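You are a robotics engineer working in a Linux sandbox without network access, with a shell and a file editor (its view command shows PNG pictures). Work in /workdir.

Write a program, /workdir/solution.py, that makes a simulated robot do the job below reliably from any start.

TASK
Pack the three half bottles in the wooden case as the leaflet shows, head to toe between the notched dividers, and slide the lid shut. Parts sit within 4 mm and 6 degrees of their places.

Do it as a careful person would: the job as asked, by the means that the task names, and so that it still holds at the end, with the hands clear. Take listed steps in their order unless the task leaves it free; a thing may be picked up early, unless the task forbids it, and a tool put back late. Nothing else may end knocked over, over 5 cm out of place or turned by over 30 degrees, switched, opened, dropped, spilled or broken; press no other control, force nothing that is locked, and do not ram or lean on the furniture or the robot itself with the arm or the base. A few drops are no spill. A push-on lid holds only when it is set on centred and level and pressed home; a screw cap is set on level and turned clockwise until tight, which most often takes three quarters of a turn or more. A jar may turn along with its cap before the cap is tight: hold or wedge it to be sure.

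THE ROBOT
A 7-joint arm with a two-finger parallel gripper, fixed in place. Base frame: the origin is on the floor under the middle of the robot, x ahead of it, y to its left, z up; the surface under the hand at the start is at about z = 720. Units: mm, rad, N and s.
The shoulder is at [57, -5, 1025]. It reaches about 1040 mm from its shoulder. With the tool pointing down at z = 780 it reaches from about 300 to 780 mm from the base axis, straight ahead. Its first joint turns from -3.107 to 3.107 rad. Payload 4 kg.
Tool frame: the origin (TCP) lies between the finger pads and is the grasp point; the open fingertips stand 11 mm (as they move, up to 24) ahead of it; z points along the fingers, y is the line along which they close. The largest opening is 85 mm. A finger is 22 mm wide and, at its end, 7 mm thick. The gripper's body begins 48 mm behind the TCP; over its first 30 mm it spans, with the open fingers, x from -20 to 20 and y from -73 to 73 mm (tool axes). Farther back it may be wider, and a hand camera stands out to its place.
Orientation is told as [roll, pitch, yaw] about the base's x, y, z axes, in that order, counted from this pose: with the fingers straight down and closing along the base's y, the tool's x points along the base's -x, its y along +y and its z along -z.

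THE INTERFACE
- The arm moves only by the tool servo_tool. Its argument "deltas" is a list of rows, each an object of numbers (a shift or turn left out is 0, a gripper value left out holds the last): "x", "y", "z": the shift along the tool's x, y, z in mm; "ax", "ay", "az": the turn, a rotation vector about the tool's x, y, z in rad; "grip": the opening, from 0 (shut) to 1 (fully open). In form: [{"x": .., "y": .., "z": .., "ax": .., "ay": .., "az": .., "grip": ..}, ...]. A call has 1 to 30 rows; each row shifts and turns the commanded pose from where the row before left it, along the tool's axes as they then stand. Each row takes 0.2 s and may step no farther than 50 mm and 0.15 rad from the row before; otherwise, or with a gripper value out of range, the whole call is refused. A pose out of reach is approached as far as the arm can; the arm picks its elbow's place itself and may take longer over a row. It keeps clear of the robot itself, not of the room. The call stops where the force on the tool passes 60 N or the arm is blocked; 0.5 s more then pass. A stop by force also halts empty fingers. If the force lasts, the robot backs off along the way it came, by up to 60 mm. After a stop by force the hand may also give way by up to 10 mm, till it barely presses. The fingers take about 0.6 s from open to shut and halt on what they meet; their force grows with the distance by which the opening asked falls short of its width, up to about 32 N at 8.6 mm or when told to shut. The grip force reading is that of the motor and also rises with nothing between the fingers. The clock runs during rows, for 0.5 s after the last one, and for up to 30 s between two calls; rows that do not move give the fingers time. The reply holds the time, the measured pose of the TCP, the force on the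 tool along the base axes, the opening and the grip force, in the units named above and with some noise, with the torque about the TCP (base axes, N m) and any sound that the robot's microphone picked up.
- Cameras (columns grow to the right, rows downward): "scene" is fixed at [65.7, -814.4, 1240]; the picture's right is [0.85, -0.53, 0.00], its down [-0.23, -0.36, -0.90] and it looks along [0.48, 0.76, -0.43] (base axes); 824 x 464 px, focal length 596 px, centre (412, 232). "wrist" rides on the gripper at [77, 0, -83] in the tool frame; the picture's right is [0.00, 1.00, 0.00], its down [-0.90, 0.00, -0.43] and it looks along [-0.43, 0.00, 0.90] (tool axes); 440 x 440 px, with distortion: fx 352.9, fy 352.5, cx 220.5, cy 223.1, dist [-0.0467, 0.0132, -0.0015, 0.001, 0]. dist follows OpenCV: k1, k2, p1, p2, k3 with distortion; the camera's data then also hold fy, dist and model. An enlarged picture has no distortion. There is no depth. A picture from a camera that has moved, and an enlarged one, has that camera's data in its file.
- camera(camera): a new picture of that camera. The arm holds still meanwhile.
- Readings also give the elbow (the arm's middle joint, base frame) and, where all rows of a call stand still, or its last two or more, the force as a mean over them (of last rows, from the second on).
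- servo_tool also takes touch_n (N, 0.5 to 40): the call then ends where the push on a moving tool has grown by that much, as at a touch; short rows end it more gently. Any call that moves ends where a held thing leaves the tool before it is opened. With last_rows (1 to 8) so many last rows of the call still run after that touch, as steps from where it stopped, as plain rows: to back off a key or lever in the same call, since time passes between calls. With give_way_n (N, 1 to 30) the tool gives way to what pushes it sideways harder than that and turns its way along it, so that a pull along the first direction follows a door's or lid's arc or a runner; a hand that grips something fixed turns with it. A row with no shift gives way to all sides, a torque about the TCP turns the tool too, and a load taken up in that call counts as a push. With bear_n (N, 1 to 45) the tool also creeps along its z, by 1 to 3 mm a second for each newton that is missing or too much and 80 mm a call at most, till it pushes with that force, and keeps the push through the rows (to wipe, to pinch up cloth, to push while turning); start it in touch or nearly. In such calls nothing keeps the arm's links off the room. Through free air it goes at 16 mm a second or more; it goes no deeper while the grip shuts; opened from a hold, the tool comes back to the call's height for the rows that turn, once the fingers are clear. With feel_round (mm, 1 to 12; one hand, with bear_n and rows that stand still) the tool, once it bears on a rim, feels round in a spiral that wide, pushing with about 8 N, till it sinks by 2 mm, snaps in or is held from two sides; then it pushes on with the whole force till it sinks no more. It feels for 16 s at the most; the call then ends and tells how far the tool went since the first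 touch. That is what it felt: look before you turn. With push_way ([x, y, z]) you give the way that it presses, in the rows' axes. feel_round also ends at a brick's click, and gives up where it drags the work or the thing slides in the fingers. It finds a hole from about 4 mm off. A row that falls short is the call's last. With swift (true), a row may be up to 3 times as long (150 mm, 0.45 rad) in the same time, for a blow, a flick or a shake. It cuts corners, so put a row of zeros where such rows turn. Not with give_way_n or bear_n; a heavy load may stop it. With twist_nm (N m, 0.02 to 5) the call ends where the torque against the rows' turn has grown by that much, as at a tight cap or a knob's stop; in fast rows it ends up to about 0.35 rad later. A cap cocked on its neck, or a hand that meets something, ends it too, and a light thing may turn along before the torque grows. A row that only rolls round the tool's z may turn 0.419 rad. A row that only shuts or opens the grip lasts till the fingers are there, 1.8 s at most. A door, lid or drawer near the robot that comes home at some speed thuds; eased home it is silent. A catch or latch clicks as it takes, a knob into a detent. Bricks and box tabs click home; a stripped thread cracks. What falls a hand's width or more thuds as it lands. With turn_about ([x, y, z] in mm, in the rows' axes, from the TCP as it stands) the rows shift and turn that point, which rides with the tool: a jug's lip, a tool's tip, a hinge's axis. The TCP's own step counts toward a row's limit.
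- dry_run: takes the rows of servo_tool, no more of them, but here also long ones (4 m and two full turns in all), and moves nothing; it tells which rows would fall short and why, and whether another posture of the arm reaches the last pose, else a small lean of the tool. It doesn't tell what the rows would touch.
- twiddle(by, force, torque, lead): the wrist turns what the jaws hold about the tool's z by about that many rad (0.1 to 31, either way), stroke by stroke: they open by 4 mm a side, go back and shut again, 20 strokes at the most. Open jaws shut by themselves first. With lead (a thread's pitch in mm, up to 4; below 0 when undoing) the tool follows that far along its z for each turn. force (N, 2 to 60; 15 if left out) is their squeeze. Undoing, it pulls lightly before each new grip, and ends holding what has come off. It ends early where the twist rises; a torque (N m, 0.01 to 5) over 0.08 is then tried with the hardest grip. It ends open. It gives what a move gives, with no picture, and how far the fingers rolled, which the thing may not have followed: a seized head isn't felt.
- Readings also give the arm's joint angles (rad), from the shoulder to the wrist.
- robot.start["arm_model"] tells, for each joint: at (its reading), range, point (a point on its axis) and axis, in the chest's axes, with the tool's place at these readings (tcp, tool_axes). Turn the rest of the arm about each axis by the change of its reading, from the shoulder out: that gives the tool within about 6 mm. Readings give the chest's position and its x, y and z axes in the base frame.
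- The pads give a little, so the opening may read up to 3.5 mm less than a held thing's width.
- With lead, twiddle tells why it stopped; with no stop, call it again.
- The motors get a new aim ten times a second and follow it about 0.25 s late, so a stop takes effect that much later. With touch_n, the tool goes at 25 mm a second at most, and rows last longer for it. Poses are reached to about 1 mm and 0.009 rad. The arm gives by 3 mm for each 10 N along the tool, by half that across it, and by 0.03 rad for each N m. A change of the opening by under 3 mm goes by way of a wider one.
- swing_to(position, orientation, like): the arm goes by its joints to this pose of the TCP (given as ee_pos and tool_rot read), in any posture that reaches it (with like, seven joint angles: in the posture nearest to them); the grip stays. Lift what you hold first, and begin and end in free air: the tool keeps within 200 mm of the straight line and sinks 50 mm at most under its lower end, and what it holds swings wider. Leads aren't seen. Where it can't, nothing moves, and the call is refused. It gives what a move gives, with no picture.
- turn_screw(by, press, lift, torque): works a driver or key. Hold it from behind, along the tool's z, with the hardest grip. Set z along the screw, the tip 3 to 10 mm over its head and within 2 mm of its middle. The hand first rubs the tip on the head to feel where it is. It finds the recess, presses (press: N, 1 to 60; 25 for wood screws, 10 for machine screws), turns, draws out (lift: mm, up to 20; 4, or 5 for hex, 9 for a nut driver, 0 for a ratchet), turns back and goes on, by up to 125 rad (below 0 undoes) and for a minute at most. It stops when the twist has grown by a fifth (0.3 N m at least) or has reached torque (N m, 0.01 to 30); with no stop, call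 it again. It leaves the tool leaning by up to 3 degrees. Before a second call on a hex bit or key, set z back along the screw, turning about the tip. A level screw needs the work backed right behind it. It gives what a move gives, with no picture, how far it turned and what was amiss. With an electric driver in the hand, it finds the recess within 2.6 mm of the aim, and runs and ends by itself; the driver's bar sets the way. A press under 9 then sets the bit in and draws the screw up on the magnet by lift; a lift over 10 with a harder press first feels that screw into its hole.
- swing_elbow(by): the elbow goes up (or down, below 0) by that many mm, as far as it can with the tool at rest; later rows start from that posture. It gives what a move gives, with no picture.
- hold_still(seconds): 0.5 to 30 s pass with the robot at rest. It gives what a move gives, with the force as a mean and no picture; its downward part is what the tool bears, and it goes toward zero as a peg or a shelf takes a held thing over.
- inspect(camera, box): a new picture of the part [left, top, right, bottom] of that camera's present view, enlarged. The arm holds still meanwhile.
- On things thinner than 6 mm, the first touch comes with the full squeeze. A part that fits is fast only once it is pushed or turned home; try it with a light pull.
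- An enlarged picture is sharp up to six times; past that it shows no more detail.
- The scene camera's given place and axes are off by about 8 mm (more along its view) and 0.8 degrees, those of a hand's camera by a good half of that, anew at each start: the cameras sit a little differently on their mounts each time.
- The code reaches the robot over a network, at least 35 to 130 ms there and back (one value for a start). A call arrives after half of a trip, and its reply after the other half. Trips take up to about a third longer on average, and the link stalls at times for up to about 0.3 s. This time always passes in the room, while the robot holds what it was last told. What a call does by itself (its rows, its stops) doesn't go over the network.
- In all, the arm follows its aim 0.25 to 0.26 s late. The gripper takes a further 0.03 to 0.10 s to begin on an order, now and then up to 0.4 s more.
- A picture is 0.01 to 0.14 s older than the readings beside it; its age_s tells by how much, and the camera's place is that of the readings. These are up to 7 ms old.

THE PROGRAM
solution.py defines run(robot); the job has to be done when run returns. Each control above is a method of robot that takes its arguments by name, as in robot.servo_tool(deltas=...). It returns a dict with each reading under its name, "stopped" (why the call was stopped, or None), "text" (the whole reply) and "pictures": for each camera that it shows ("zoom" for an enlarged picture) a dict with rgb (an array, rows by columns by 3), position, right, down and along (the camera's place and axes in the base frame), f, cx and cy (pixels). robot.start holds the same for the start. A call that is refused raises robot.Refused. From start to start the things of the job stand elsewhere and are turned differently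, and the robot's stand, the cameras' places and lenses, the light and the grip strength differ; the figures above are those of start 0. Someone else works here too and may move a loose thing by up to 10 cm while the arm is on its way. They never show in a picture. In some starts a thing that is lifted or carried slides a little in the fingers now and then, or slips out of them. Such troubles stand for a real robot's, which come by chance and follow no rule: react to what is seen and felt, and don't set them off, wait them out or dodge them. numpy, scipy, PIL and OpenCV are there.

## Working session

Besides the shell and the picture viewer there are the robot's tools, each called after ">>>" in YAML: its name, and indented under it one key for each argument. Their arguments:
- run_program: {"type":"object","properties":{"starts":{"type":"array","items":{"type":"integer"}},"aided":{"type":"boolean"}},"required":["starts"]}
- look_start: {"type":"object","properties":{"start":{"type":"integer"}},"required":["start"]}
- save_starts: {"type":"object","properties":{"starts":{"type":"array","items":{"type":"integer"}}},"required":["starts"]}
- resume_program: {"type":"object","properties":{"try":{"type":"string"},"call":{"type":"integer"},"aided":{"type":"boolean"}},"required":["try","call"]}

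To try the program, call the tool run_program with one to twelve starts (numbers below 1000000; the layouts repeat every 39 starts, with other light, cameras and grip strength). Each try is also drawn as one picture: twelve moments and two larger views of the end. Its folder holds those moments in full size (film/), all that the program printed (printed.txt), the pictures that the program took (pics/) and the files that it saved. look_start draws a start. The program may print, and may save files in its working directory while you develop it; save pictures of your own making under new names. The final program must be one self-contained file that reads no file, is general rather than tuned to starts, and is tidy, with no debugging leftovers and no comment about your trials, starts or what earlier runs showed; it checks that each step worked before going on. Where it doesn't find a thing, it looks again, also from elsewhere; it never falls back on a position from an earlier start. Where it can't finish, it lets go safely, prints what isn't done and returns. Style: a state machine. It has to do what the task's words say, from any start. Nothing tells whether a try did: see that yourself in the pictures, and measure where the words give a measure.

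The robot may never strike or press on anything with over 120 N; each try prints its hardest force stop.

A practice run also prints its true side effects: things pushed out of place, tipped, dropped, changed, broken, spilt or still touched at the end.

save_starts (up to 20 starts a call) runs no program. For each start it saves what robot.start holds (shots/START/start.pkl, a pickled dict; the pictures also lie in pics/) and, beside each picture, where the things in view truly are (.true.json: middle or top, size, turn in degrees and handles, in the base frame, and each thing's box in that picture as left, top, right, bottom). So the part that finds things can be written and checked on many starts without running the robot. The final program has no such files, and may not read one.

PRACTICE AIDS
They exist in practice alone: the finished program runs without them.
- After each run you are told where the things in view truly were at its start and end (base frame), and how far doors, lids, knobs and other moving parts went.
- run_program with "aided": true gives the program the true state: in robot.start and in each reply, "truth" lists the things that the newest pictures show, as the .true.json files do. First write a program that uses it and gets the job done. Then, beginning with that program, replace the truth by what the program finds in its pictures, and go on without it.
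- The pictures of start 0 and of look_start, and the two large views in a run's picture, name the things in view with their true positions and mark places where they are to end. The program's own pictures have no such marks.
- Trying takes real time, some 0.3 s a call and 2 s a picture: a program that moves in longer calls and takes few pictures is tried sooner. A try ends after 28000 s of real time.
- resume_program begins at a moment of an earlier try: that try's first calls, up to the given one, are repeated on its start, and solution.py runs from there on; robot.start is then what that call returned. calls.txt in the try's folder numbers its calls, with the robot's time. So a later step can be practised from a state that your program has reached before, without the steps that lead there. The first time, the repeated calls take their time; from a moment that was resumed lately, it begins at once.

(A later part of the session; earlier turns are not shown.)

```bash
cd /workdir; cat src/g_machine.py
```

```text
# ---------------------------------------------------------------- the job

class Packer:
    """The state machine: each state is a method that returns the next state."""

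    TRAVEL_Z = TABLE_Z + 200.0
    NEUTRAL = tool_pose((450, 0, TABLE_Z + 330), -math.pi)
    MOST_SETBACKS, MOST_MOVES, MOST_MOVES_FOR_LABEL = 10, 26, 12

    def __init__(self, robot):
        self.arm, self.scene = Arm(robot), Scene()
        self.part = None  # the part that is being dealt with
        self.hindered = None  # the bottle that it is moved out of the way of
        self.way = None
        self.hold = None  # its pose in the tool's frame while it is held
        self.origin = None  # its pose when it was gripped
        self.gripped = None  # a picture of it then, and its hold in that picture

    def run(self):
        state = State.SURVEY
        state = _resume(self) or state  #DBG
        while state is not State.DONE:
            _mark(self, state)  #DBG
            try:
                state = getattr(self, state.name.lower())()
            except Setback as setback:
                print(f"{state.name.lower()}, {self.part.name if self.part else 'case'}: {setback}")
                _p('!!', setback)  #DBG
                if self.part:
                    self.part.setbacks += 1
                hopeless = self.part is None or self.part.setbacks > self.MOST_SETBACKS + 3
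                state = State.FINISH if hopeless else State.RECOVER

    # ------------------------------------------------------------ looking

    def travel(self, goal, exact=True):
        """Take the empty hand to a pose, with the elbow up."""
        if self.arm.is_twisted():
            self.fly(self.NEUTRAL, exact=False)
            self.arm.untwist()
        self.fly(goal, exact)

    def fly(self, goal, exact):
        """Go to a pose, passing above everything on the table."""
        start = self.arm.pose
        over = [self.arm.kinematics.drawn_in(shifted(end, (self.TRAVEL_Z - end[2, 3]) * Z))
                for end in (start, goal) if end[2, 3] < self.TRAVEL_Z - 15]
        self.arm.move(*over if apart(start, goal)[0] > 60 else (), goal, exact=exact)

    def viewpoint(self, target, distance, tilt, heading=-math.pi):
        """The tool's pose to see a point from, or None; it tilts outward or inward as far as the reach asks."""
        outward = np.cross(target - self.arm.kinematics.shoulder, Z)
        for extra in sorted(np.arange(-8, 16) * 0.05, key=abs):
            tool = tool_pose((0, 0, 0), heading, extra * outward / norm(outward) - tilt * Y)
            tool = shifted(tool, target - carried(tool @ CAMERA_ON_TOOL, distance * np.array([0, -0.13, 1])))
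            if self.arm.kinematics.margin(tool) > 0.1:
                return tool
        return None

    def look(self, *views):
        """Pictures from those of the views that are within reach."""
        shots = []
        for tool in (self.viewpoint(*view) for view in views):
            if tool is not None:
                self.travel(tool, exact=False)
                shots.append(self.arm.shot())
        if not shots:
            raise Setback("no view of the place is within reach")
        return shots

    def look_round(self, target, distance):
        return self.look((target, distance, 0.15, -1.5 * math.pi), (target, distance, 0.7), (target, distance, 0.2),
                         (target, distance, 0.15, -0.5 * math.pi))

    def look_over_table(self, shift=0.0):
        return self.look(*((np.array([610 - shift, y + 2 * shift, TABLE_Z + 40]), 480, 0.35) for y in (-270, 50, 370)))

    def look_at_case(self):
        """Two pictures of the case, whose pose is measured anew; if it was moved, it is searched for."""
        scene = self.scene
        for _ in range(2):
            middle = carried(scene.case, (CASE_RIM - 20) * Z)
            shots = self.look((middle + 55 * Y, 335, 0.35), (middle - 55 * Y, 335, 0.35))
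            if scene.track_case(shots):
                return shots
            if not (scene.retrace_case(shots) or scene.retrace_case(self.look_over_table())):
                break
        raise Setback("the case is not to be seen")

    def sight_divider(self, freedom):
        """Measure in one picture how the held divider sits in the fingers and where the case is."""
        part, shot = self.part, self.arm.shot()
        fit = self.scene.fit([shot], part, shot.tool @ self.hold, freedom, (4, 2, 1, 0.7))
        if fit.share > 0.6 and fit.weakest > 0.5:
            self.hold = inverse(shot.tool) @ fit.pose
        part.pose = shot.tool @ self.hold
        if not self.scene.track_case([shot], (0, 1)):
            raise Setback("the case is not where it was")

    def sight_lid(self):
        """Measure how the held lid has sagged or slid since it was gripped."""
        then, first = self.gripped
        hold = self.part.read_hold(self.scene.vision, then, first, self.arm.shot())
        if hold is None:
            raise Setback("it hangs askew")
        self.hold = hold
        slide, turn = apart(inverse(first), inverse(hold))
        if slide > 7 or turn > 0.12:
            raise Setback("it has slid too far in the fingers")

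    # ------------------------------------------------------------ handling

    def tool_for(self, place):
        """The tool's pose at which the held part has a pose."""
        return place @ inverse(self.hold)

    def nose_depth(self):
        """How far the held lid's nose is inside the case's mouth."""
        return CASE_HALF_X - carried(inverse(self.scene.case) @ self.arm.pose @ self.hold, -LID_HALF_X * X)[0]

    def push_lid(self, depth, *feel):
        """Push the held lid along the case until its nose is at a depth; tells whether something stopped it."""
        return self.arm.feel(shifted(self.arm.pose, (self.nose_depth() - depth) * self.scene.case[:3, 0]), *feel)

    def shortfall(self, tool):
        """How far the tool has to rise from a pose for the hand and the held part to pass over the case."""
        hand = min(carried(tool, hand_points(self.way.grasp.width))[:, 2].min(),
                   carried(tool, WRIST_AXIS)[:, 2].min() - WRIST_RADIUS)
        return TABLE_Z + CASE_RIM - min(self.part.lowest(tool @ self.hold) - self.part.droop, hand - 25)

    def raised(self, tool):
        return self.arm.kinematics.drawn_in(shifted(tool, max(30.0, self.shortfall(tool)) * Z))

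    def lift(self):
        start = self.arm.pose
        self.arm.move(shifted(start, 25 * Z), step=6)
        self.arm.move(self.raised(start), step=25)

    def bring_over(self, goal):
        """Carry the held part to above a pose, higher up if it would dip as it turns."""
        arm, above = self.arm, self.raised(self.tool_for(goal))
        dip = max(map(self.shortfall, arm.path(arm.pose, above, 30, 0.12)))
        detour = [arm.kinematics.drawn_in(shifted(end, dip * Z)) for end in (arm.pose, above) if dip > 14]
        arm.move(*detour, above, step=30, turn=0.12)

    def set_down(self, goal):
        """Lower the held part to a pose until it is borne, and let go. An end that hangs low is levelled on the way."""
        arm, tool = self.arm, self.tool_for(goal)
        middle = self.hold[:3, 3]
        arm.settle(shifted(tool, (arm.pose - tool)[2, 3] * Z), middle, 0.9)
        free = arm.load()[0][2]
        if not arm.feel(shifted(tool, 14 * Z), 4, 4.0) and arm.reply["wrist_force"][2] < free + 2:
            arm.settle(shifted(tool, 14 * Z), middle)
        for _ in range(6):
            if arm.load()[0][2] > free + 4.5:
                break
            if not arm.feel(shifted(tool, -22 * Z), 5, 1.0):
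                raise Setback("nothing bears it")
        _p('    at', _d(goal, arm.pose @ self.hold))  #DBG
        if arm.pose[2, 3] > tool[2, 3] + 25:
            raise Setback("it met something on the way down")
        self.let_go()

    def forget_hold(self):
        """Take the part to be where the hand last had it."""
        part, place = self.part, self.arm.pose @ self.hold
        part.pose, self.hold = part.straightened(place), None
        if isinstance(part, Bottle):
            part.roll = wrapped(part.roll + turn_of(inverse(part.pose) @ place)[0])

    def let_go(self):
        arm = self.arm
        arm.grip(self.way.grasp.release)
        self.forget_hold()
        arm.feel(backed(arm.pose, 25), 15, 5.0)
        arm.move(backed(arm.pose, 70), exact=False)
        arm.grip(85)

    # ------------------------------------------------------------ states

    def survey(self):
        """Look over the table, find the case, learn the camera's mount from views all round it, and find the parts."""
        scene = self.scene
        for shift in (0, 50, -50):
            overview = self.look_over_table(shift)
            found = scene.spot_case(overview)
            if found is not None:
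                middle = carried(found.pose, CASE_RIM * Z)
                shots = self.look((middle, 330, 0.15, -1.5 * math.pi), (middle + 70 * Y, 380, 0.3), (middle, 310, 0.7),
                                  (middle - 70 * Y, 380, 0.3), (middle, 330, 0.15, -0.5 * math.pi))
                if scene.calibrate(overview + shots, found.pose) or scene.calibrate(shots, found.pose):
                    break
        else:
            raise Setback("it is not to be seen")
        for part in scene.parts:
            fit = scene.spot_level(overview, part)
            part.pose = part.home = fit and fit.pose
        # A closer look at the rack shows the labels, and whatever the overview has missed there.
        seen = [bottle.pose[:3, 3] for bottle in scene.bottles if bottle.pose is not None]
        shots = self.look((np.mean(seen, axis=0), 320, 0.35)) if seen else overview
        for bottle in scene.bottles:
            fit = bottle.pose is not None and scene.identify(shots, bottle, [bottle.pose]) or scene.spot_level(shots, bottle)
            if fit:
                scene.set_part(shots, bottle, fit.pose)
                bottle.home = bottle.pose
        return State.CHOOSE

    def choose(self):
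        """Go on with the next part; but first look for any that has not been seen yet."""
        waiting = [part for part in self.scene.parts if not part.packed]
        self.part = min(waiting, key=lambda part: part.pose is not None, default=None)
        self.hindered = None
        return State.FIND if self.part else State.FINISH

    def find(self):
        """Look for the part where it was, if that was on its stand."""
        scene, part = self.scene, self.part
        if part.pose is None or abs(part.pose[2, 3] - part.rest_height) > 6 or part.pose[2, 2] < 0.99:
            return State.SEARCH
        shots = self.look((part.pose[:3, 3], *part.view))
        level = pose((*part.pose[:2, 3], part.rest_height), yaw_of(part.pose) * Z)
        fit = scene.identify(shots, part, [level])
        if fit is None or fit.share < part.least_share + 0.05 or apart(fit.pose, level)[0] > 8:
            return State.SEARCH
        scene.set_part(shots, part, fit.pose)
        return State.PLAN

    def search(self):
        """Look for the part from several sides: around where it was, then all over the table."""
        scene, part, last = self.scene, self.part, self.part.pose
        targets = [np.array([x, y, TABLE_Z + 60]) for y in (350, 50, -250, 600, -500) for x in (470, 690)]
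        if last is not None:
            targets = sorted([np.r_[last[:2, 3], TABLE_Z + 60], *targets], key=lambda target: norm(target - last[:3, 3]))
        for target in targets:
            shots = self.look_round(target, 380)
            if last is not None and norm((target - last[:3, 3])[:2]) < 170:
                fit = scene.spot_near(shots, part, pose(target, yaw_of(last) * Z))
            else:
                fit = scene.spot_level(shots, part) or scene.spot_fallen(shots, part)
            if fit and norm((fit.pose[:3, 3] - target)[:2]) > 40:
                shots = self.look_round(fit.pose[:3, 3], 350)
                fit = scene.identify(shots, part, [fit.pose], FREE)
            if fit:
                break
        else:
            part.setbacks += self.MOST_SETBACKS // 2
            raise Setback("it is not to be seen")
        scene.set_part(shots, part, fit.pose)
        for other in scene.parts:
            if other is not part and not other.packed and other.pose is not None and apart(other.pose, part.pose)[0] < 200:
                fit = scene.identify(shots, other, [other.pose], FREE)
                if fit and apart(fit.pose, other.pose)[0] > 3:
                    other.pose = fit.pose
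        if last is None:
            part.home = part.pose
        return State.CHOOSE if last is None else State.PLAN

    def plan(self):
        """Choose a way to the part's seat, or to a place from which it can go on."""
        scene, part = self.scene, self.part
        seated = scene.is_seated(part) and self.hindered is None
        label_off = isinstance(part, Bottle) and abs(part.roll) > 0.09 and part.moves < self.MOST_MOVES_FOR_LABEL
        if part.moves < self.MOST_MOVES and (label_off or not seated):
            choose_way = {Divider: self.plan_divider, Bottle: self.plan_bottle, Lid: self.plan_lid}[type(part)]
            for tight in (False, True):
                state = choose_way(Planner(self.arm.kinematics, scene, part, tight))
                if state:
                    return state
        if seated:
            part.packed = True
            scene.set_case(scene.case)
            return State.PRESS_HOME if isinstance(part, Divider) and not part.lower else State.CHOOSE
        if part.moves >= self.MOST_MOVES:
            return State.FINISH
        raise Setback("there is no room to grip it")

    def plan_divider(self, planner):
        """A fallen divider goes across a corner of the case, from there onto its end wall, and then into its slots."""
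        part = self.part
        self.way = (planner.into_slots() or planner.onto_end_wall(part.pose, part.pinches(part.pose))
                    or planner.across_corner() or planner.onto_lid())
        return self.way and State.PICK

    def plan_lid(self, planner):
        self.way = planner.into_grooves()
        return self.way and State.PICK

    def plan_bottle(self, planner):
        """A bottle is rolled until its label will end on top; a neighbour that leaves no room for that is moved."""
        scene, part = self.scene, self.part
        if self.hindered:
            cradles = scene.free_cradles(part, self.hindered)
            if any(apart(part.pose, cradle)[0] < 10 for cradle in cradles):
                return State.CHOOSE
            self.way = planner.into_cradle(cradles)
        elif scene.is_seated(part):
            self.way = planner.in_place(-part.roll) or planner.label_up() or planner.into_cradle(scene.free_cradles(part, part))
        else:
            anyhow = planner.label_anyhow(part.pose)
            self.way = planner.label_up() if part.moves < self.MOST_MOVES_FOR_LABEL else anyhow
            if anyhow and scene.is_cradled(part) and (self.way is None or self.way.cost > anyhow.cost + 0.8):
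                self.way = planner.in_place(planner.label_error(anyhow)) or self.way
            if self.way and self.way.state is State.NUDGE_BOTTLE and self.way.cost > 5:
                self.way = planner.into_cradle(scene.spare_notches(part)) or self.way
            self.way = self.way or planner.into_cradle(scene.free_cradles(part, part))
            for other in scene.bottles if self.way is None else ():
                near = min(apart(other.pose, place)[0] for place in (part.pose, scene.seat(part))) < 100
                if other is not part and near and scene.free_cradles(other, part) and other.moves < self.MOST_MOVES_FOR_LABEL:
                    self.part, self.hindered, other.packed = other, part, False
                    return State.FIND
            self.way = self.way or anyhow or planner.dragged_clear()
        return self.way and State.PICK

    def pick(self):
        """Make sure that the part is still there, go round it gently and shut the fingers."""
        arm, part, grasp = self.arm, self.part, self.way.grasp
        _p('    way', self.way.state.name, 'cost %.2f' % self.way.cost, grasp.tool[:3, 3].round(1), 'z', self.way.pick[:3, 2].round(2), self.way.put[:3, 2].round(2), 'to', _sh(self.way.goal))  #DBG
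        part.misses.append(self.way.pick)
        self.travel(arm.kinematics.drawn_in(shifted(backed(self.way.pick, 45), 65 * Z)))
        arm.grip(grasp.opening)
        level = part.pose[2, 2] > 0.9999
        fit = self.scene.fit([arm.shot()], part, part.pose, LEVEL if level else FREE, (3, 1.5, 1))
        if fit.seen > 20 and fit.share < 0.4:
            raise Setback("it has moved")
        if level and fit.share > 0.6 and apart(fit.pose, part.pose)[0] < 3:
            part.pose = between(part.pose, fit.pose, 0.6)
        tool = part.pose @ grasp.approach
        arm.move(backed(tool, 45), backed(tool, 22), step=10, touch_n=8)
        arm.settle(backed(tool, 22), slack=0.9)
        if not arm.feel(tool, 4):
            arm.settle(tool, slack=1.2)
        elif apart(arm.pose, tool)[0] > 4:
            raise Setback("the fingers met something")
        else:
            arm.feel(backed(arm.pose, 2), 15)
        part.moves += 1 / 3 if self.way.state is State.NUDGE_BOTTLE else 1
        self.origin = part.pose
        miss = inverse(arm.pose) @ tool
        arm.clasp(grasp.width)
        part.misses.pop()
        # The pads centre the part and square it; what else the hand is off by stays.
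        self.hold = pose(miss[:3, 3] * (1, 0, 1), turn_of(miss) * Y) @ inverse(grasp.tool)
        self.gripped = (arm.shot(), self.hold) if isinstance(part, Lid) else None
        return State.CARRY

    def carry(self):
        arm, part, goal = self.arm, self.part, self.way.goal
        if self.way.state is State.NUDGE_BOTTLE:
            return self.way.state
        if isinstance(part, Lid) and self.scene.lid_depth(self.origin):
            return State.SLIDE_LID
        self.lift()
        if isinstance(part, Bottle) and arm.opening < arm.held_width - 1.0:
            raise Setback("it has slid toward the fingertips")
        if not isinstance(part, Lid):
            self.bring_over(goal)
        return self.way.state

    def slot_divider(self):
        """Level the divider on the case's sides, line it up over its slots and lower it, giving way to the sides."""
        arm, scene, part = self.arm, self.scene, self.part
        rest = inverse(scene.case) @ self.way.goal
        drop = CASE_RIM + DIVIDER_HALF_HEIGHT - rest[2, 3]
        self.sight_divider((1,))
        # Pressed on both walls, it turns back from any slide in the fingers, and its height there is known.
        on_rim = scene.case @ shifted(rest, drop * Z - math.copysign(14, rest[0, 3]) * X)
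        arm.settle(shifted(self.tool_for(on_rim), (arm.pose - self.tool_for(on_rim))[2, 3] * Z), slack=0.9)
        if not arm.feel(shifted(self.tool_for(on_rim), -12 * Z), 7, 1.5):
            raise Setback("the case's sides do not bear it")
        _p('    levelled', _d(on_rim, arm.pose @ self.hold))  #DBG
        sunk = (arm.pose - self.tool_for(on_rim))[2, 3]
        if sunk > 11:
            raise Setback("it hangs askew")
        self.hold = inverse(arm.pose) @ shifted(arm.pose @ self.hold, -sunk * Z)
        arm.move(shifted(self.tool_for(scene.case @ rest), (drop + 6) * Z), step=8)
        self.sight_divider((0, 1))
        tool = self.tool_for(scene.case @ rest)
        # A rub at the end far from the fingers would pivot the divider and jam it, so it keeps to the near end.
        near = (tool @ self.hold)[:3, 0] * np.sign(self.hold[0, 0])
        entry = shifted(tool, (drop + 3) * Z + 0.3 * near + part.nudge)
        arm.settle(entry, carried(self.hold, -DIVIDER_HALF_HEIGHT * Z))
        start = arm.pose
        touched = arm.feel(shifted(start, -11 * Z), 4, 1.0, 1.5)
        stuck = abs(arm.load()[1] @ arm.pose[:3, 1]) > 0.14 or touched and arm.pose[2, 3] > entry[2, 3] - 6
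        pushed, rubs = (arm.pose - start)[:3, 3] @ near, 0
        for depth in (16, 34, drop + 3):
            aim = shifted(entry, max(0.4, pushed) * near - depth * Z)
            while not stuck and arm.feel(aim, 4, 2.0, 1.5) and apart(arm.pose, tool)[0] > 12:
                rubs += 1
                stuck = rubs > 2
        _p('    entry off %.1f pushed %.1f rubs %d' % ((start - entry)[:3, 3] @ near, pushed, rubs))  #DBG
        if stuck:
            part.nudge = 0.5 * part.nudge + np.clip(pushed, -0.6, 0.6) * near
            raise Setback("it does not go down the slots")
        arm.shot()  #DBG
        self.let_go()
        part.pose = scene.seat(part)
        return State.CHECK

    def nudge_bottle(self):
        """Roll or drag the bottle where it lies, with its weight just taken off."""
        start = self.arm.pose @ self.hold
        goal = start @ inverse(self.origin) @ self.way.goal
        shares = np.linspace(0, 1, 1 + math.ceil(max(np.divide(apart(start, goal), (5, 0.05)))))
        self.arm.move(*(shifted(self.tool_for(between(start, goal, share)), 3 * Z) for share in shares), step=5)
        self.arm.move(self.tool_for(goal), step=5)
        self.let_go()
        return State.CHECK if self.scene.is_seated(self.part) else State.FIND

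    def seat_bottle(self):
        """Make sure that the case is still there, and lay the bottle in its notches."""
        shot = self.arm.shot()
        self.part.pose = shot.tool @ self.hold
        fit = self.scene.fit([shot], None, self.scene.case, (0, 1), (2, 1))
        if fit.seen > 30 and fit.share < 0.3:
            raise Setback("the case is not where it was")
        self.set_down(self.way.goal)
        return State.CHECK

    def enter_lid(self):
        """Level the lid before the mouth, feel for the grooves with its nose, and make sure that they bear it."""
        arm, lid, case = self.arm, self.part, self.scene.case

        def at(depth, height, aside=0.0):
            return self.tool_for(case @ shifted(lid.in_grooves(depth, height), aside * Y))

        arm.move(at(-9, CASE_RIM - GROOVE_LOW + lid.droop), step=25, turn=0.1)
        self.sight_lid()
        arm.move(at(-9, 40), step=15, exact=False)
        if arm.feel(at(-9, 4), 3, 4.0):
            raise Setback("it met something in front of the case")
        hanging = arm.load()[1]
        for height, aside in itertools.product((3.3, 5.0), (0, -1.3, 1.3, -2.5, 2.5)):
            self.sight_lid()
            arm.settle(at(-4, height, aside), carried(self.hold, -LID_HALF_X * X))
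            stopped = self.push_lid(16, 2.5, 1.0)
            _p('    tried', aside, height, 'face 0 depth %.1f' % self.nose_depth(), stopped)  #DBG
            if stopped and self.nose_depth() > 3:
                stopped = self.push_lid(16, 4.5, 1.0, 2.0)
            if not stopped:
                break
            self.push_lid(-4, 20)
        else:
            raise Setback("it does not enter the grooves")
        entered = arm.pose
        arm.feel(shifted(entered, -8 * Z), 4)
        relief = (arm.load()[1] - hanging) @ case[:3, 1]
        _p('    relief %.2f' % relief)  #DBG
        arm.feel(shifted(entered, -1.5 * Z), 4)
        if relief < 0.06:
            self.push_lid(-9, 20)
            raise Setback("the grooves do not bear it")
        return State.SLIDE_LID

    def slide_lid(self):
        """Push the lid home, giving way to the grooves; where it catches, push harder for a short way."""
        home, catches = self.part.HOME_DEPTH, 0
        while self.nose_depth() < home - 1.5 and catches < 4:
            depth = self.nose_depth()
            if depth < home - 14:
                stopped = self.push_lid(min(2 * depth + 30, home - 10), 5, 4.0, 1.5)
            else:
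                stopped = self.push_lid(home + 3, 5, 1.0, 1.5)
            _p('    slid from %.1f to %.1f' % (depth, self.nose_depth()), stopped)  #DBG
            if (stopped or self.nose_depth() < depth + 1) and self.nose_depth() < home - 1.5:
                catches += 1
                self.push_lid(min(self.nose_depth() + 8, home + 1), 5 + 2 * catches, 1.0, 1.0)
        _p('    at', _d(self.scene.seat(self.part), self.arm.pose @ self.hold))  #DBG
        self.let_go()
        return State.CHECK

    def set_aside(self):
        self.set_down(self.way.goal)
        return State.CHOOSE if self.hindered else State.FIND

    def check(self):
        """Look whether the part is in its seat, and whether the bottles that were packed still are."""
        scene, part = self.scene, self.part
        shots = self.look_at_case()
        for other in scene.bottles if isinstance(part, Bottle) else ():
            if other.packed:
                fit = scene.identify(shots, other, [other.pose])
                other.pose = fit.pose if fit else other.pose
                other.packed = fit is not None and scene.is_seated(other)
        if isinstance(part, Lid):
            depth = part.label is not None and part.read_depth(scene.vision, shots, scene.case)
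            place = scene.case @ part.in_grooves(depth) if depth else None
        else:
            fit = scene.identify(shots, part, [scene.seat(part)], (0, 1, 2, 4, 5))
            place = fit and fit.pose
        if place is None:
            return State.FIND
        scene.set_part(shots, part, place)
        return State.PLAN

    def press_home(self):
        """Press an upper divider down near each end with the shut fingers, since the lid has to pass over it."""
        arm, part, seat = self.arm, self.part, self.scene.seat(self.part)
        part.packed = False
        arm.grip(0)
        heading = yaw_of(seat) + math.pi * round((heading_of(arm.pose) - yaw_of(seat)) / math.pi)
        heights = []
        for along in (-75, 75, -75, 75):
            top = carried(seat, (along, 0, DIVIDER_HALF_HEIGHT))
            tools = [backed(tool_pose(top + 11 * abs(math.sin(pitch)) * Z, heading, pitch * seat[:3, 1]), tip_reach(0))
                     for pitch in (0, -0.2, 0.2)]
            tool = max(tools, key=lambda tool: min(arm.kinematics.margin(tool), 0.2))
            arm.move(shifted(tool, 40 * Z), shifted(tool, 14 * Z), step=30)
            arm.feel(shifted(tool, -5 * Z), 8 + 3 * len(heights), 1.0)
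            heights.append(arm.pose[2, 3] - tool[2, 3])
            _p('    pressed', round(heights[-1], 1))  #DBG
            arm.move(shifted(tool, 40 * Z), step=20)
            if len(heights) > 1 and max(heights[-2:]) < 1.2:
                part.packed = True
                break
        arm.grip(85)
        if part.packed:
            return State.CHOOSE
        part.pose = shifted(seat, max(5.0, np.mean(heights[-2:])) * Z)
        return State.PLAN

    def recover(self):
        """Free the hand and draw it back, then look at the case and for the part."""
        arm, part = self.arm, self.part
        arm.shot()  #DBG
        if arm.held_width:
            return State.PUT_BACK
        if self.hold is not None:
            self.forget_hold()
        elif self.way and arm.opening < self.way.grasp.opening - 2:
            arm.grip(self.way.grasp.opening)
        if arm.pose[2, 3] < self.TRAVEL_Z:
            arm.feel(backed(arm.pose, 70), 15, 5.0)
        arm.grip(85)
        return State.CHECK if part.setbacks <= self.MOST_SETBACKS else State.FINISH

    def put_back(self):
        """Set the held part down to grip it anew: a tipped lid or an upright divider on the case, else where it was."""
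        arm, scene, part, grasp = self.arm, self.scene, self.part, self.way.grasp
        if isinstance(part, Lid) and scene.lid_depth(arm.pose @ self.hold):
            self.let_go()
            return State.CHECK
        part.misses.append(self.way.pick)
        arm.feel(shifted(arm.pose, max(30.0, self.shortfall(arm.pose)) * Z), 25, 4.0, 8.0)
        goal = self.origin
        if isinstance(part, Lid) and arm.is_pried:
            goal = scene.case @ pose((30, 0, CASE_RIM))
        elif isinstance(part, Divider) and grasp.width == part.THICK:
            self.look_at_case()
            way = Planner(arm.kinematics, scene, part).onto_end_wall(self.origin, [grasp])
            goal = way.goal if way else goal
        self.bring_over(goal)
        try:
            self.set_down(goal)
        except Setback:
            if not arm.held_width:
                raise
            arm.feel(shifted(arm.pose, -100 * Z), 5, 4.0)
            self.let_go()
        return State.CHECK if part.setbacks <= self.MOST_SETBACKS else State.FINISH

    def finish(self):
        """Leave the hand open and clear, and tell what is left undone."""
        arm = self.arm
        with contextlib.suppress(Setback):
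            if arm.held_width:
                arm.feel(shifted(arm.pose, -150 * Z), 5, 4.0)
                self.let_go()
            arm.feel(shifted(arm.pose, max(0.0, self.TRAVEL_Z + 40 - arm.pose[2, 3]) * Z), 20, 5.0)
        undone = [part.name for part in self.scene.parts if not part.packed]
        print(f"Not packed: {', '.join(undone)}." if undone else "The case is packed and shut.")
        return State.DONE


def run(robot):
    robot = _Log(robot)  #DBG
    Packer(robot).run()
```

```bash
cd /workdir; cat src/a_head.py src/b_arm.py
```

```text
"""Pack three half bottles between notched dividers in a wooden case and slide its lid shut.

Units are mm, rad, N and s. A pose is a 4 x 4 matrix in the robot's base frame.
"""
import contextlib
import enum
import functools
import itertools
import math

import cv2
import numpy as np
from scipy import fft, ndimage
from scipy.spatial.transform import Rotation

TABLE_Z = 720.0

# The case: origin on the table under its middle, +x toward the mouth where the lid goes in.
CASE_HALF_X, CASE_HALF_Y, WALL = 137.0, 135.0, 12.0
CASE_FLOOR, CASE_RIM = 6.0, 97.4
GROOVE_LOW, GROOVE_HIGH = 83.4, 90.6
SLOT_X, SLOT_BACK = 80.0, 128.0

# A divider: origin in its middle, x along it, z up.
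DIVIDER_HALF_LENGTH, DIVIDER_HALF_THICK, DIVIDER_HALF_HEIGHT = 127.0, 4.0, 19.0
NOTCH_PITCH, BODY_NOTCH, NECK_NOTCH = 74.0, 30.5, 15.5

# A bottle: origin on its axis at half its length, +x toward the neck.
BOTTLE_HALF_LENGTH, BOTTLE_RADIUS, NECK_RADIUS = 120.0, 30.0, 15.0

# The lid: origin in the middle of its underside, +x toward the batten.
LID_HALF_X, LID_HALF_Y, LID_THICK = 130.5, 127.0, 6.0
BATTEN_WIDTH, BATTEN_HALF_LENGTH, BATTEN_TOP = 16.0, 122.0, 22.0

X, Y, Z = np.eye(3)


# ---------------------------------------------------------------- poses

def pose(position=(0.0, 0.0, 0.0), turn=(0.0, 0.0, 0.0)):
    """The pose at a position, turned by a rotation vector."""
    matrix = np.eye(4)
    matrix[:3, :3] = cv2.Rodrigues(np.array(turn, float))[0]
    matrix[:3, 3] = position
    return matrix


def turned(axis, angle):
    return pose(turn=axis * angle)


def inverse(matrix):
    result = np.eye(4)
    result[:3, :3] = matrix[:3, :3].T
    result[:3, 3] = -matrix[:3, :3].T @ matrix[:3, 3]
    return result


def carried(matrix, points):
    """Points given in a pose's own frame, in the frame that the pose is given in."""
    return np.asarray(points, float) @ matrix[:3, :3].T + matrix[:3, 3]


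def shifted(matrix, offset):
    """The pose moved along the base's axes."""
    return pose(offset) @ matrix


def turn_of(matrix):
    return Rotation.from_matrix(matrix[:3, :3]).as_rotvec()


def yaw_of(matrix):
    return math.atan2(matrix[1, 0], matrix[0, 0])


def wrapped(angle):
    return (angle + math.pi) % (2 * math.pi) - math.pi


def norm(vector):
    return float(np.linalg.norm(vector))


def apart(first, second):
    """The distance and the angle between two poses."""
    step = inverse(first) @ second
    return norm(step[:3, 3]), norm(turn_of(step))


def between(first, second, share):
    result = first @ pose(turn=share * turn_of(inverse(first) @ second))
    result[:3, 3] = first[:3, 3] + share * (second[:3, 3] - first[:3, 3])
    return result


TOOL_DOWN = turned(Y, math.pi)
CAMERA_ON_TOOL = pose((77.0, 0.0, -83.3), -0.4448 * Y) @ turned(Z, math.pi / 2)


# ---------------------------------------------------------------- the arm

class Setback(Exception):
    """A step did not work out."""


def tool_pose(position, heading, lean=(0.0, 0.0, 0.0)):
    """The tool pointing down, turned by a heading, then leaned by a rotation vector in the base's axes."""
    return pose(position, lean) @ turned(Z, heading) @ TOOL_DOWN


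def heading_of(tool):
    _, _, z, w = Rotation.from_matrix((tool @ inverse(TOOL_DOWN))[:3, :3]).as_quat()
    return wrapped(2 * math.atan2(z, w))


def backed(tool, distance):
    """The tool drawn back along its own axis."""
    return tool @ pose((0, 0, -distance))


def tip_reach(opening):
    """How far the fingertips stand ahead of the TCP."""
    return math.sqrt(57.15 ** 2 - (opening / 2 - 5.0) ** 2) - 32.9


@functools.lru_cache
def hand_points(opening):
    """Points on the outside of the hand, in the tool's frame."""
    half, tip = opening / 2, tip_reach(opening)
    outline = [(0, 0), (7, 0), (14, 6.5), (14, 14), (14, 22), (14, 30), (14, 38), (20, 41), (26, 43.5), (30, 46.5),
               (33, 50)]
    outline = [(half + out, tip - back) for out, back in outline]
    outline += list(np.linspace(outline[-1], (72 - (85 - opening) / 10, -68), 9))
    points = [(x, s * y, z) for y, z in outline for s in (-1, 1) for x in (-11, 0, 11)]
    points += [(x, y, -50) for x in (-20, 20) for y in np.linspace(-30, 30, 7)]
    camera = [(45, -100), (55, -94), (65, -87), (73, -83), (81, -79), (90, -75), (94, -84), (98, -92), (102, -101)]
    points += [(x, y, z) for x, z in [*camera, (-45, -83), (-56, -83), (-56, -94), (-56, -105)] for y in (-16, -5, 5, 16)]
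    points += [(x, y, z) for x in (56, 66, 76) for y in np.linspace(-46, 46, 9) for z in (-138, -160)]
    return np.array(points)


WRIST_RADIUS, WRIST_AXIS = 49.0, np.outer(np.linspace(-115, -335, 12), Z)


def whole_steps(values, least):
    """Values rounded to whole numbers; those under the least count as none."""
    return np.where(np.abs(values) < least, 0.0, np.round(values))


class Kinematics:
    """What the arm can reach with its elbow up, from the model that the robot gives at the start."""

    MOST_TORQUE = 36.5

    def __init__(self, start):
        model = start["arm_model"]
        points = np.array(model["point"])
        self.shoulder = np.array(start["chest position"]) + points[1] @ np.array(start["chest axes"])
        self.upper_arm, self.forearm = norm(points[3] - points[1]), norm(points[5] - points[3])
        self.hand = norm(points[5] - model["tcp"])
        self.limits = np.array(model["range"])[:, 1]

    def reach(self, tool):
        """From the shoulder to the wrist."""
        return tool[:3, 3] - self.hand * tool[:3, 2] - self.shoulder

    def azimuth(self, tool):
        x, y, _ = self.reach(tool)
        return math.atan2(y, x)

    def angles(self, tool):
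        """The bend of the elbow, the bend of the wrist and the roll of the last joint."""
        reach, upper, fore = self.reach(tool), self.upper_arm, self.forearm
        span = norm(reach)
        ahead = reach / span
        up = (Z - ahead[2] * ahead) / math.hypot(ahead[0], ahead[1])
        elbow = math.acos(min(1, max(-1, (span ** 2 - upper ** 2 - fore ** 2) / (2 * upper * fore))))
        droop = math.atan2(upper * math.sin(elbow), fore + upper * math.cos(elbow))
        x, y, z = (ahead * math.cos(droop) - up * math.sin(droop)) @ tool[:3, :3]
        return elbow, math.atan2(math.hypot(x, y), z), math.atan2(y, x)

    def drawn_in(self, tool, caution=0.0):
        """The pose, moved toward the robot until the arm is not stretched and its wrist is not overbent."""
        outward = self.reach(tool) * (1, 1, 0)
        for distance in range(0, 200, 2):
            nearer = shifted(tool, -distance * outward / norm(outward))
            elbow, wrist, _ = self.angles(nearer)
            if elbow > 0.22 + 0.18 * caution and wrist < self.limits[5] - 0.09 - 0.06 * caution:
                break
        return nearer

    def shoulder_torque(self, tool, elbow, load):
        """In N m, from the weights (N) that act at the elbow, at the wrist and at the TCP."""
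        reach = self.reach(tool)
        outward = norm(reach[:2])
        rise = math.atan2(reach[2], outward) + math.atan2(self.forearm * math.sin(elbow),
                                                          self.upper_arm + self.forearm * math.cos(elbow))
        levers = (self.upper_arm * math.cos(rise), outward, outward + self.hand * (tool[:2, 2] @ reach[:2]) / outward)
        return np.dot((19.4, 22.2, 11.5 + load), levers) / 1000

    def margin(self, tool, load=0.0):
        """How far, in rad, the arm keeps from its limits, from its stretched postures and from overload."""
        elbow, wrist, roll = self.angles(tool)
        return min(elbow - 0.25, self.limits[3] - 0.05 - elbow, wrist - 0.2, self.limits[5] - 0.1 - wrist,
                   self.limits[6] - 0.4 - abs(roll), (self.MOST_TORQUE - self.shoulder_torque(tool, elbow, load)) / 6,
                   (norm(self.reach(tool)[:2]) - 170) / 300)


class Arm:
    """Moves the tool by poses in the base frame and keeps the latest readings."""

    TURN_STEP = math.radians(0.5)

    def __init__(self, robot):
        self.robot = robot
        self.reply = robot.start
        self.kinematics = Kinematics(robot.start)
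        self.held_width = 0.0
        self.bias = Shot(robot.start["pictures"]["wrist"]).tool[:3, 3] - robot.start["ee_pos"]

    @property
    def pose(self):
        result = pose(self.reply["ee_pos"] + self.bias)
        result[:3, :3] = Rotation.from_euler("xyz", self.reply["tool_rot"]).as_matrix()
        return result @ TOOL_DOWN

    @property
    def opening(self):
        return self.reply["width"]

    @property
    def is_pried(self):
        """Whether what is held has tipped and pried the fingers apart."""
        return self.opening > self.held_width + 0.6

    def path(self, start, goal, step, turn):
        """Poses from start to goal, spinning the way round that the last joint allows, and nearer to the robot meanwhile."""
        arm = self.kinematics
        spin = wrapped(heading_of(goal) - heading_of(start))
        if apart(start, goal)[0] > 150 or abs(spin) > 0.3:
            wanted = arm.angles(goal)[2] - self.reply["joint angles"][6] + arm.azimuth(goal) - arm.azimuth(start)
            spin += 2 * math.pi * round((wanted - spin) / (2 * math.pi))
        unspun = goal.copy()
        unspun[:3, :3] = (turned(Z, -spin) @ goal)[:3, :3]
        distance, tilt = apart(start, unspun)
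        count = max(1, math.ceil(max(distance / step, (abs(spin) + tilt) / turn)))
        speeds = np.r_[0.4, np.ones(count), 0.6, 0.25] if count > 1 and step > 10 else np.ones(count)
        poses = []
        for share in (np.cumsum(speeds) / speeds.sum())[:-1]:
            place = between(start, unspun, share)
            place[:3, :3] = (turned(Z, share * spin) @ place)[:3, :3]
            poses.append(arm.drawn_in(place, min(1, 2 * abs(spin) * min(share, 1 - share))))
        return [*poses, goal]

    @staticmethod
    def rows(start, poses):
        """The rows that lead through the poses; a step that is too long for one row is split."""
        stops = [start]
        for goal in poses:
            distance, angle = apart(stops[-1], goal)
            count = max(1, math.ceil(max(distance / 49, angle / 0.147)))
            stops += [between(stops[-1], goal, (k + 1) / count) for k in range(count)]
        steps = [inverse(before) @ after for before, after in zip(stops, stops[1:])]
        return [dict(zip(("x", "y", "z", "ax", "ay", "az"), map(float, (*step[:3, 3], *turn_of(step))))) for step in steps]

    def send(self, rows, **options):
        """Run rows; tells why they were stopped, or None."""
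        for first in range(0, len(rows), 30):
            try:
                self.reply = self.robot.servo_tool(deltas=rows[first:first + 30], **options)
            except self.robot.Refused as refusal:
                raise Setback(f"the move was refused: {refusal}") from refusal
            _st(self, '      send')  #DBG
            if self.opening < self.held_width - 5:
                self.held_width = 0.0
                raise Setback("it left the fingers")
            if self.reply["stopped"]:
                return self.reply["stopped"]
        return None

    def move(self, *goals, step=45.0, turn=0.14, exact=True, **options):
        """Go through free air by way of the goals, and come to rest."""
        start = self.pose
        poses = [start]
        for goal in goals:
            poses += self.path(poses[-1], goal, step, turn)
        stopped = self.send(self.rows(start, poses[1:]) + [{}, {}], **options)
        distance, angle = apart(self.pose, goals[-1])
        if stopped or exact and (distance > 8 or angle > 0.06):
            raise Setback(f"the arm fell short: {stopped or 'out of reach'}")

    def is_twisted(self):
        """Whether the elbow has wandered far to the side, where the first joint soon meets its limit."""
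        return abs(self.reply["joint angles"][0] - self.kinematics.azimuth(self.pose)) > 0.9

    def untwist(self):
        """Bring the elbow back up, in free air."""
        elbow, wrist, roll = self.kinematics.angles(self.pose)
        with contextlib.suppress(self.robot.Refused):
            self.reply = self.robot.swing_to(position=self.reply["ee_pos"], orientation=self.reply["tool_rot"],
                                             like=[self.kinematics.azimuth(self.pose), 0.4, 0.0, elbow, 0.0, wrist, roll])
        _st(self, '      untwist')  #DBG

    def feel(self, goal, force, step=2.0, give_way=25.0):
        """Go slowly and straight toward the goal's place; tells whether something was touched on the way."""
        start = self.pose
        way = shifted(start, goal[:3, 3] - start[:3, 3])
        rows = self.rows(start, self.path(start, way, step, 1.0))
        return bool(self.send(rows, touch_n=force, give_way_n=give_way))

    def settle(self, goal, point=(0.0, 0.0, 0.0), slack=0.6):
        """Bring a point that rides with the tool to where the goal has it, as near as the arm's steps allow."""
        for attempt in range(6):
            start = self.pose
            turn = whole_steps(turn_of(goal @ inverse(start)) / self.TURN_STEP, slack + 0.15 * attempt)
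            aim = pose(turn=self.TURN_STEP * turn) @ start
            aim[:3, 3] = start[:3, 3]
            shift = whole_steps(carried(goal, point) - carried(aim, point), slack + 0.12 * attempt)
            _p('      settle', attempt, (carried(goal, point) - carried(start, point)).round(1), (1000 * turn_of(goal @ inverse(start))).round(0))  #DBG
            if not (turn.any() or shift.any()):
                return
            if self.send(self.rows(start, self.path(start, shifted(aim, shift), 10, 0.05)), touch_n=10, give_way_n=25):
                raise Setback("the hand met something")

    def load(self):
        """The mean force and torque on the tool at rest."""
        self.send([{}] * 4)
        return np.array(self.reply["wrist_force"]), np.array(self.reply["torque"])

    def grip(self, opening):
        self.held_width = 0.0
        self.send([{"grip": float(np.clip(opening / 85.0, 0, 1))}, {}])

    def clasp(self, width):
        """Shut the fingers on something of a width."""
        self.grip(0)
        if abs(self.opening + 1.5 - width) > 3.5:
            raise Setback("the fingers missed it")
        self.held_width = self.opening

    def shot(self):
        """A picture of the wrist camera."""
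        shot = Shot(self.robot.camera(camera="wrist")["pictures"]["wrist"])
        shot.opening = self.opening
        return shot
```

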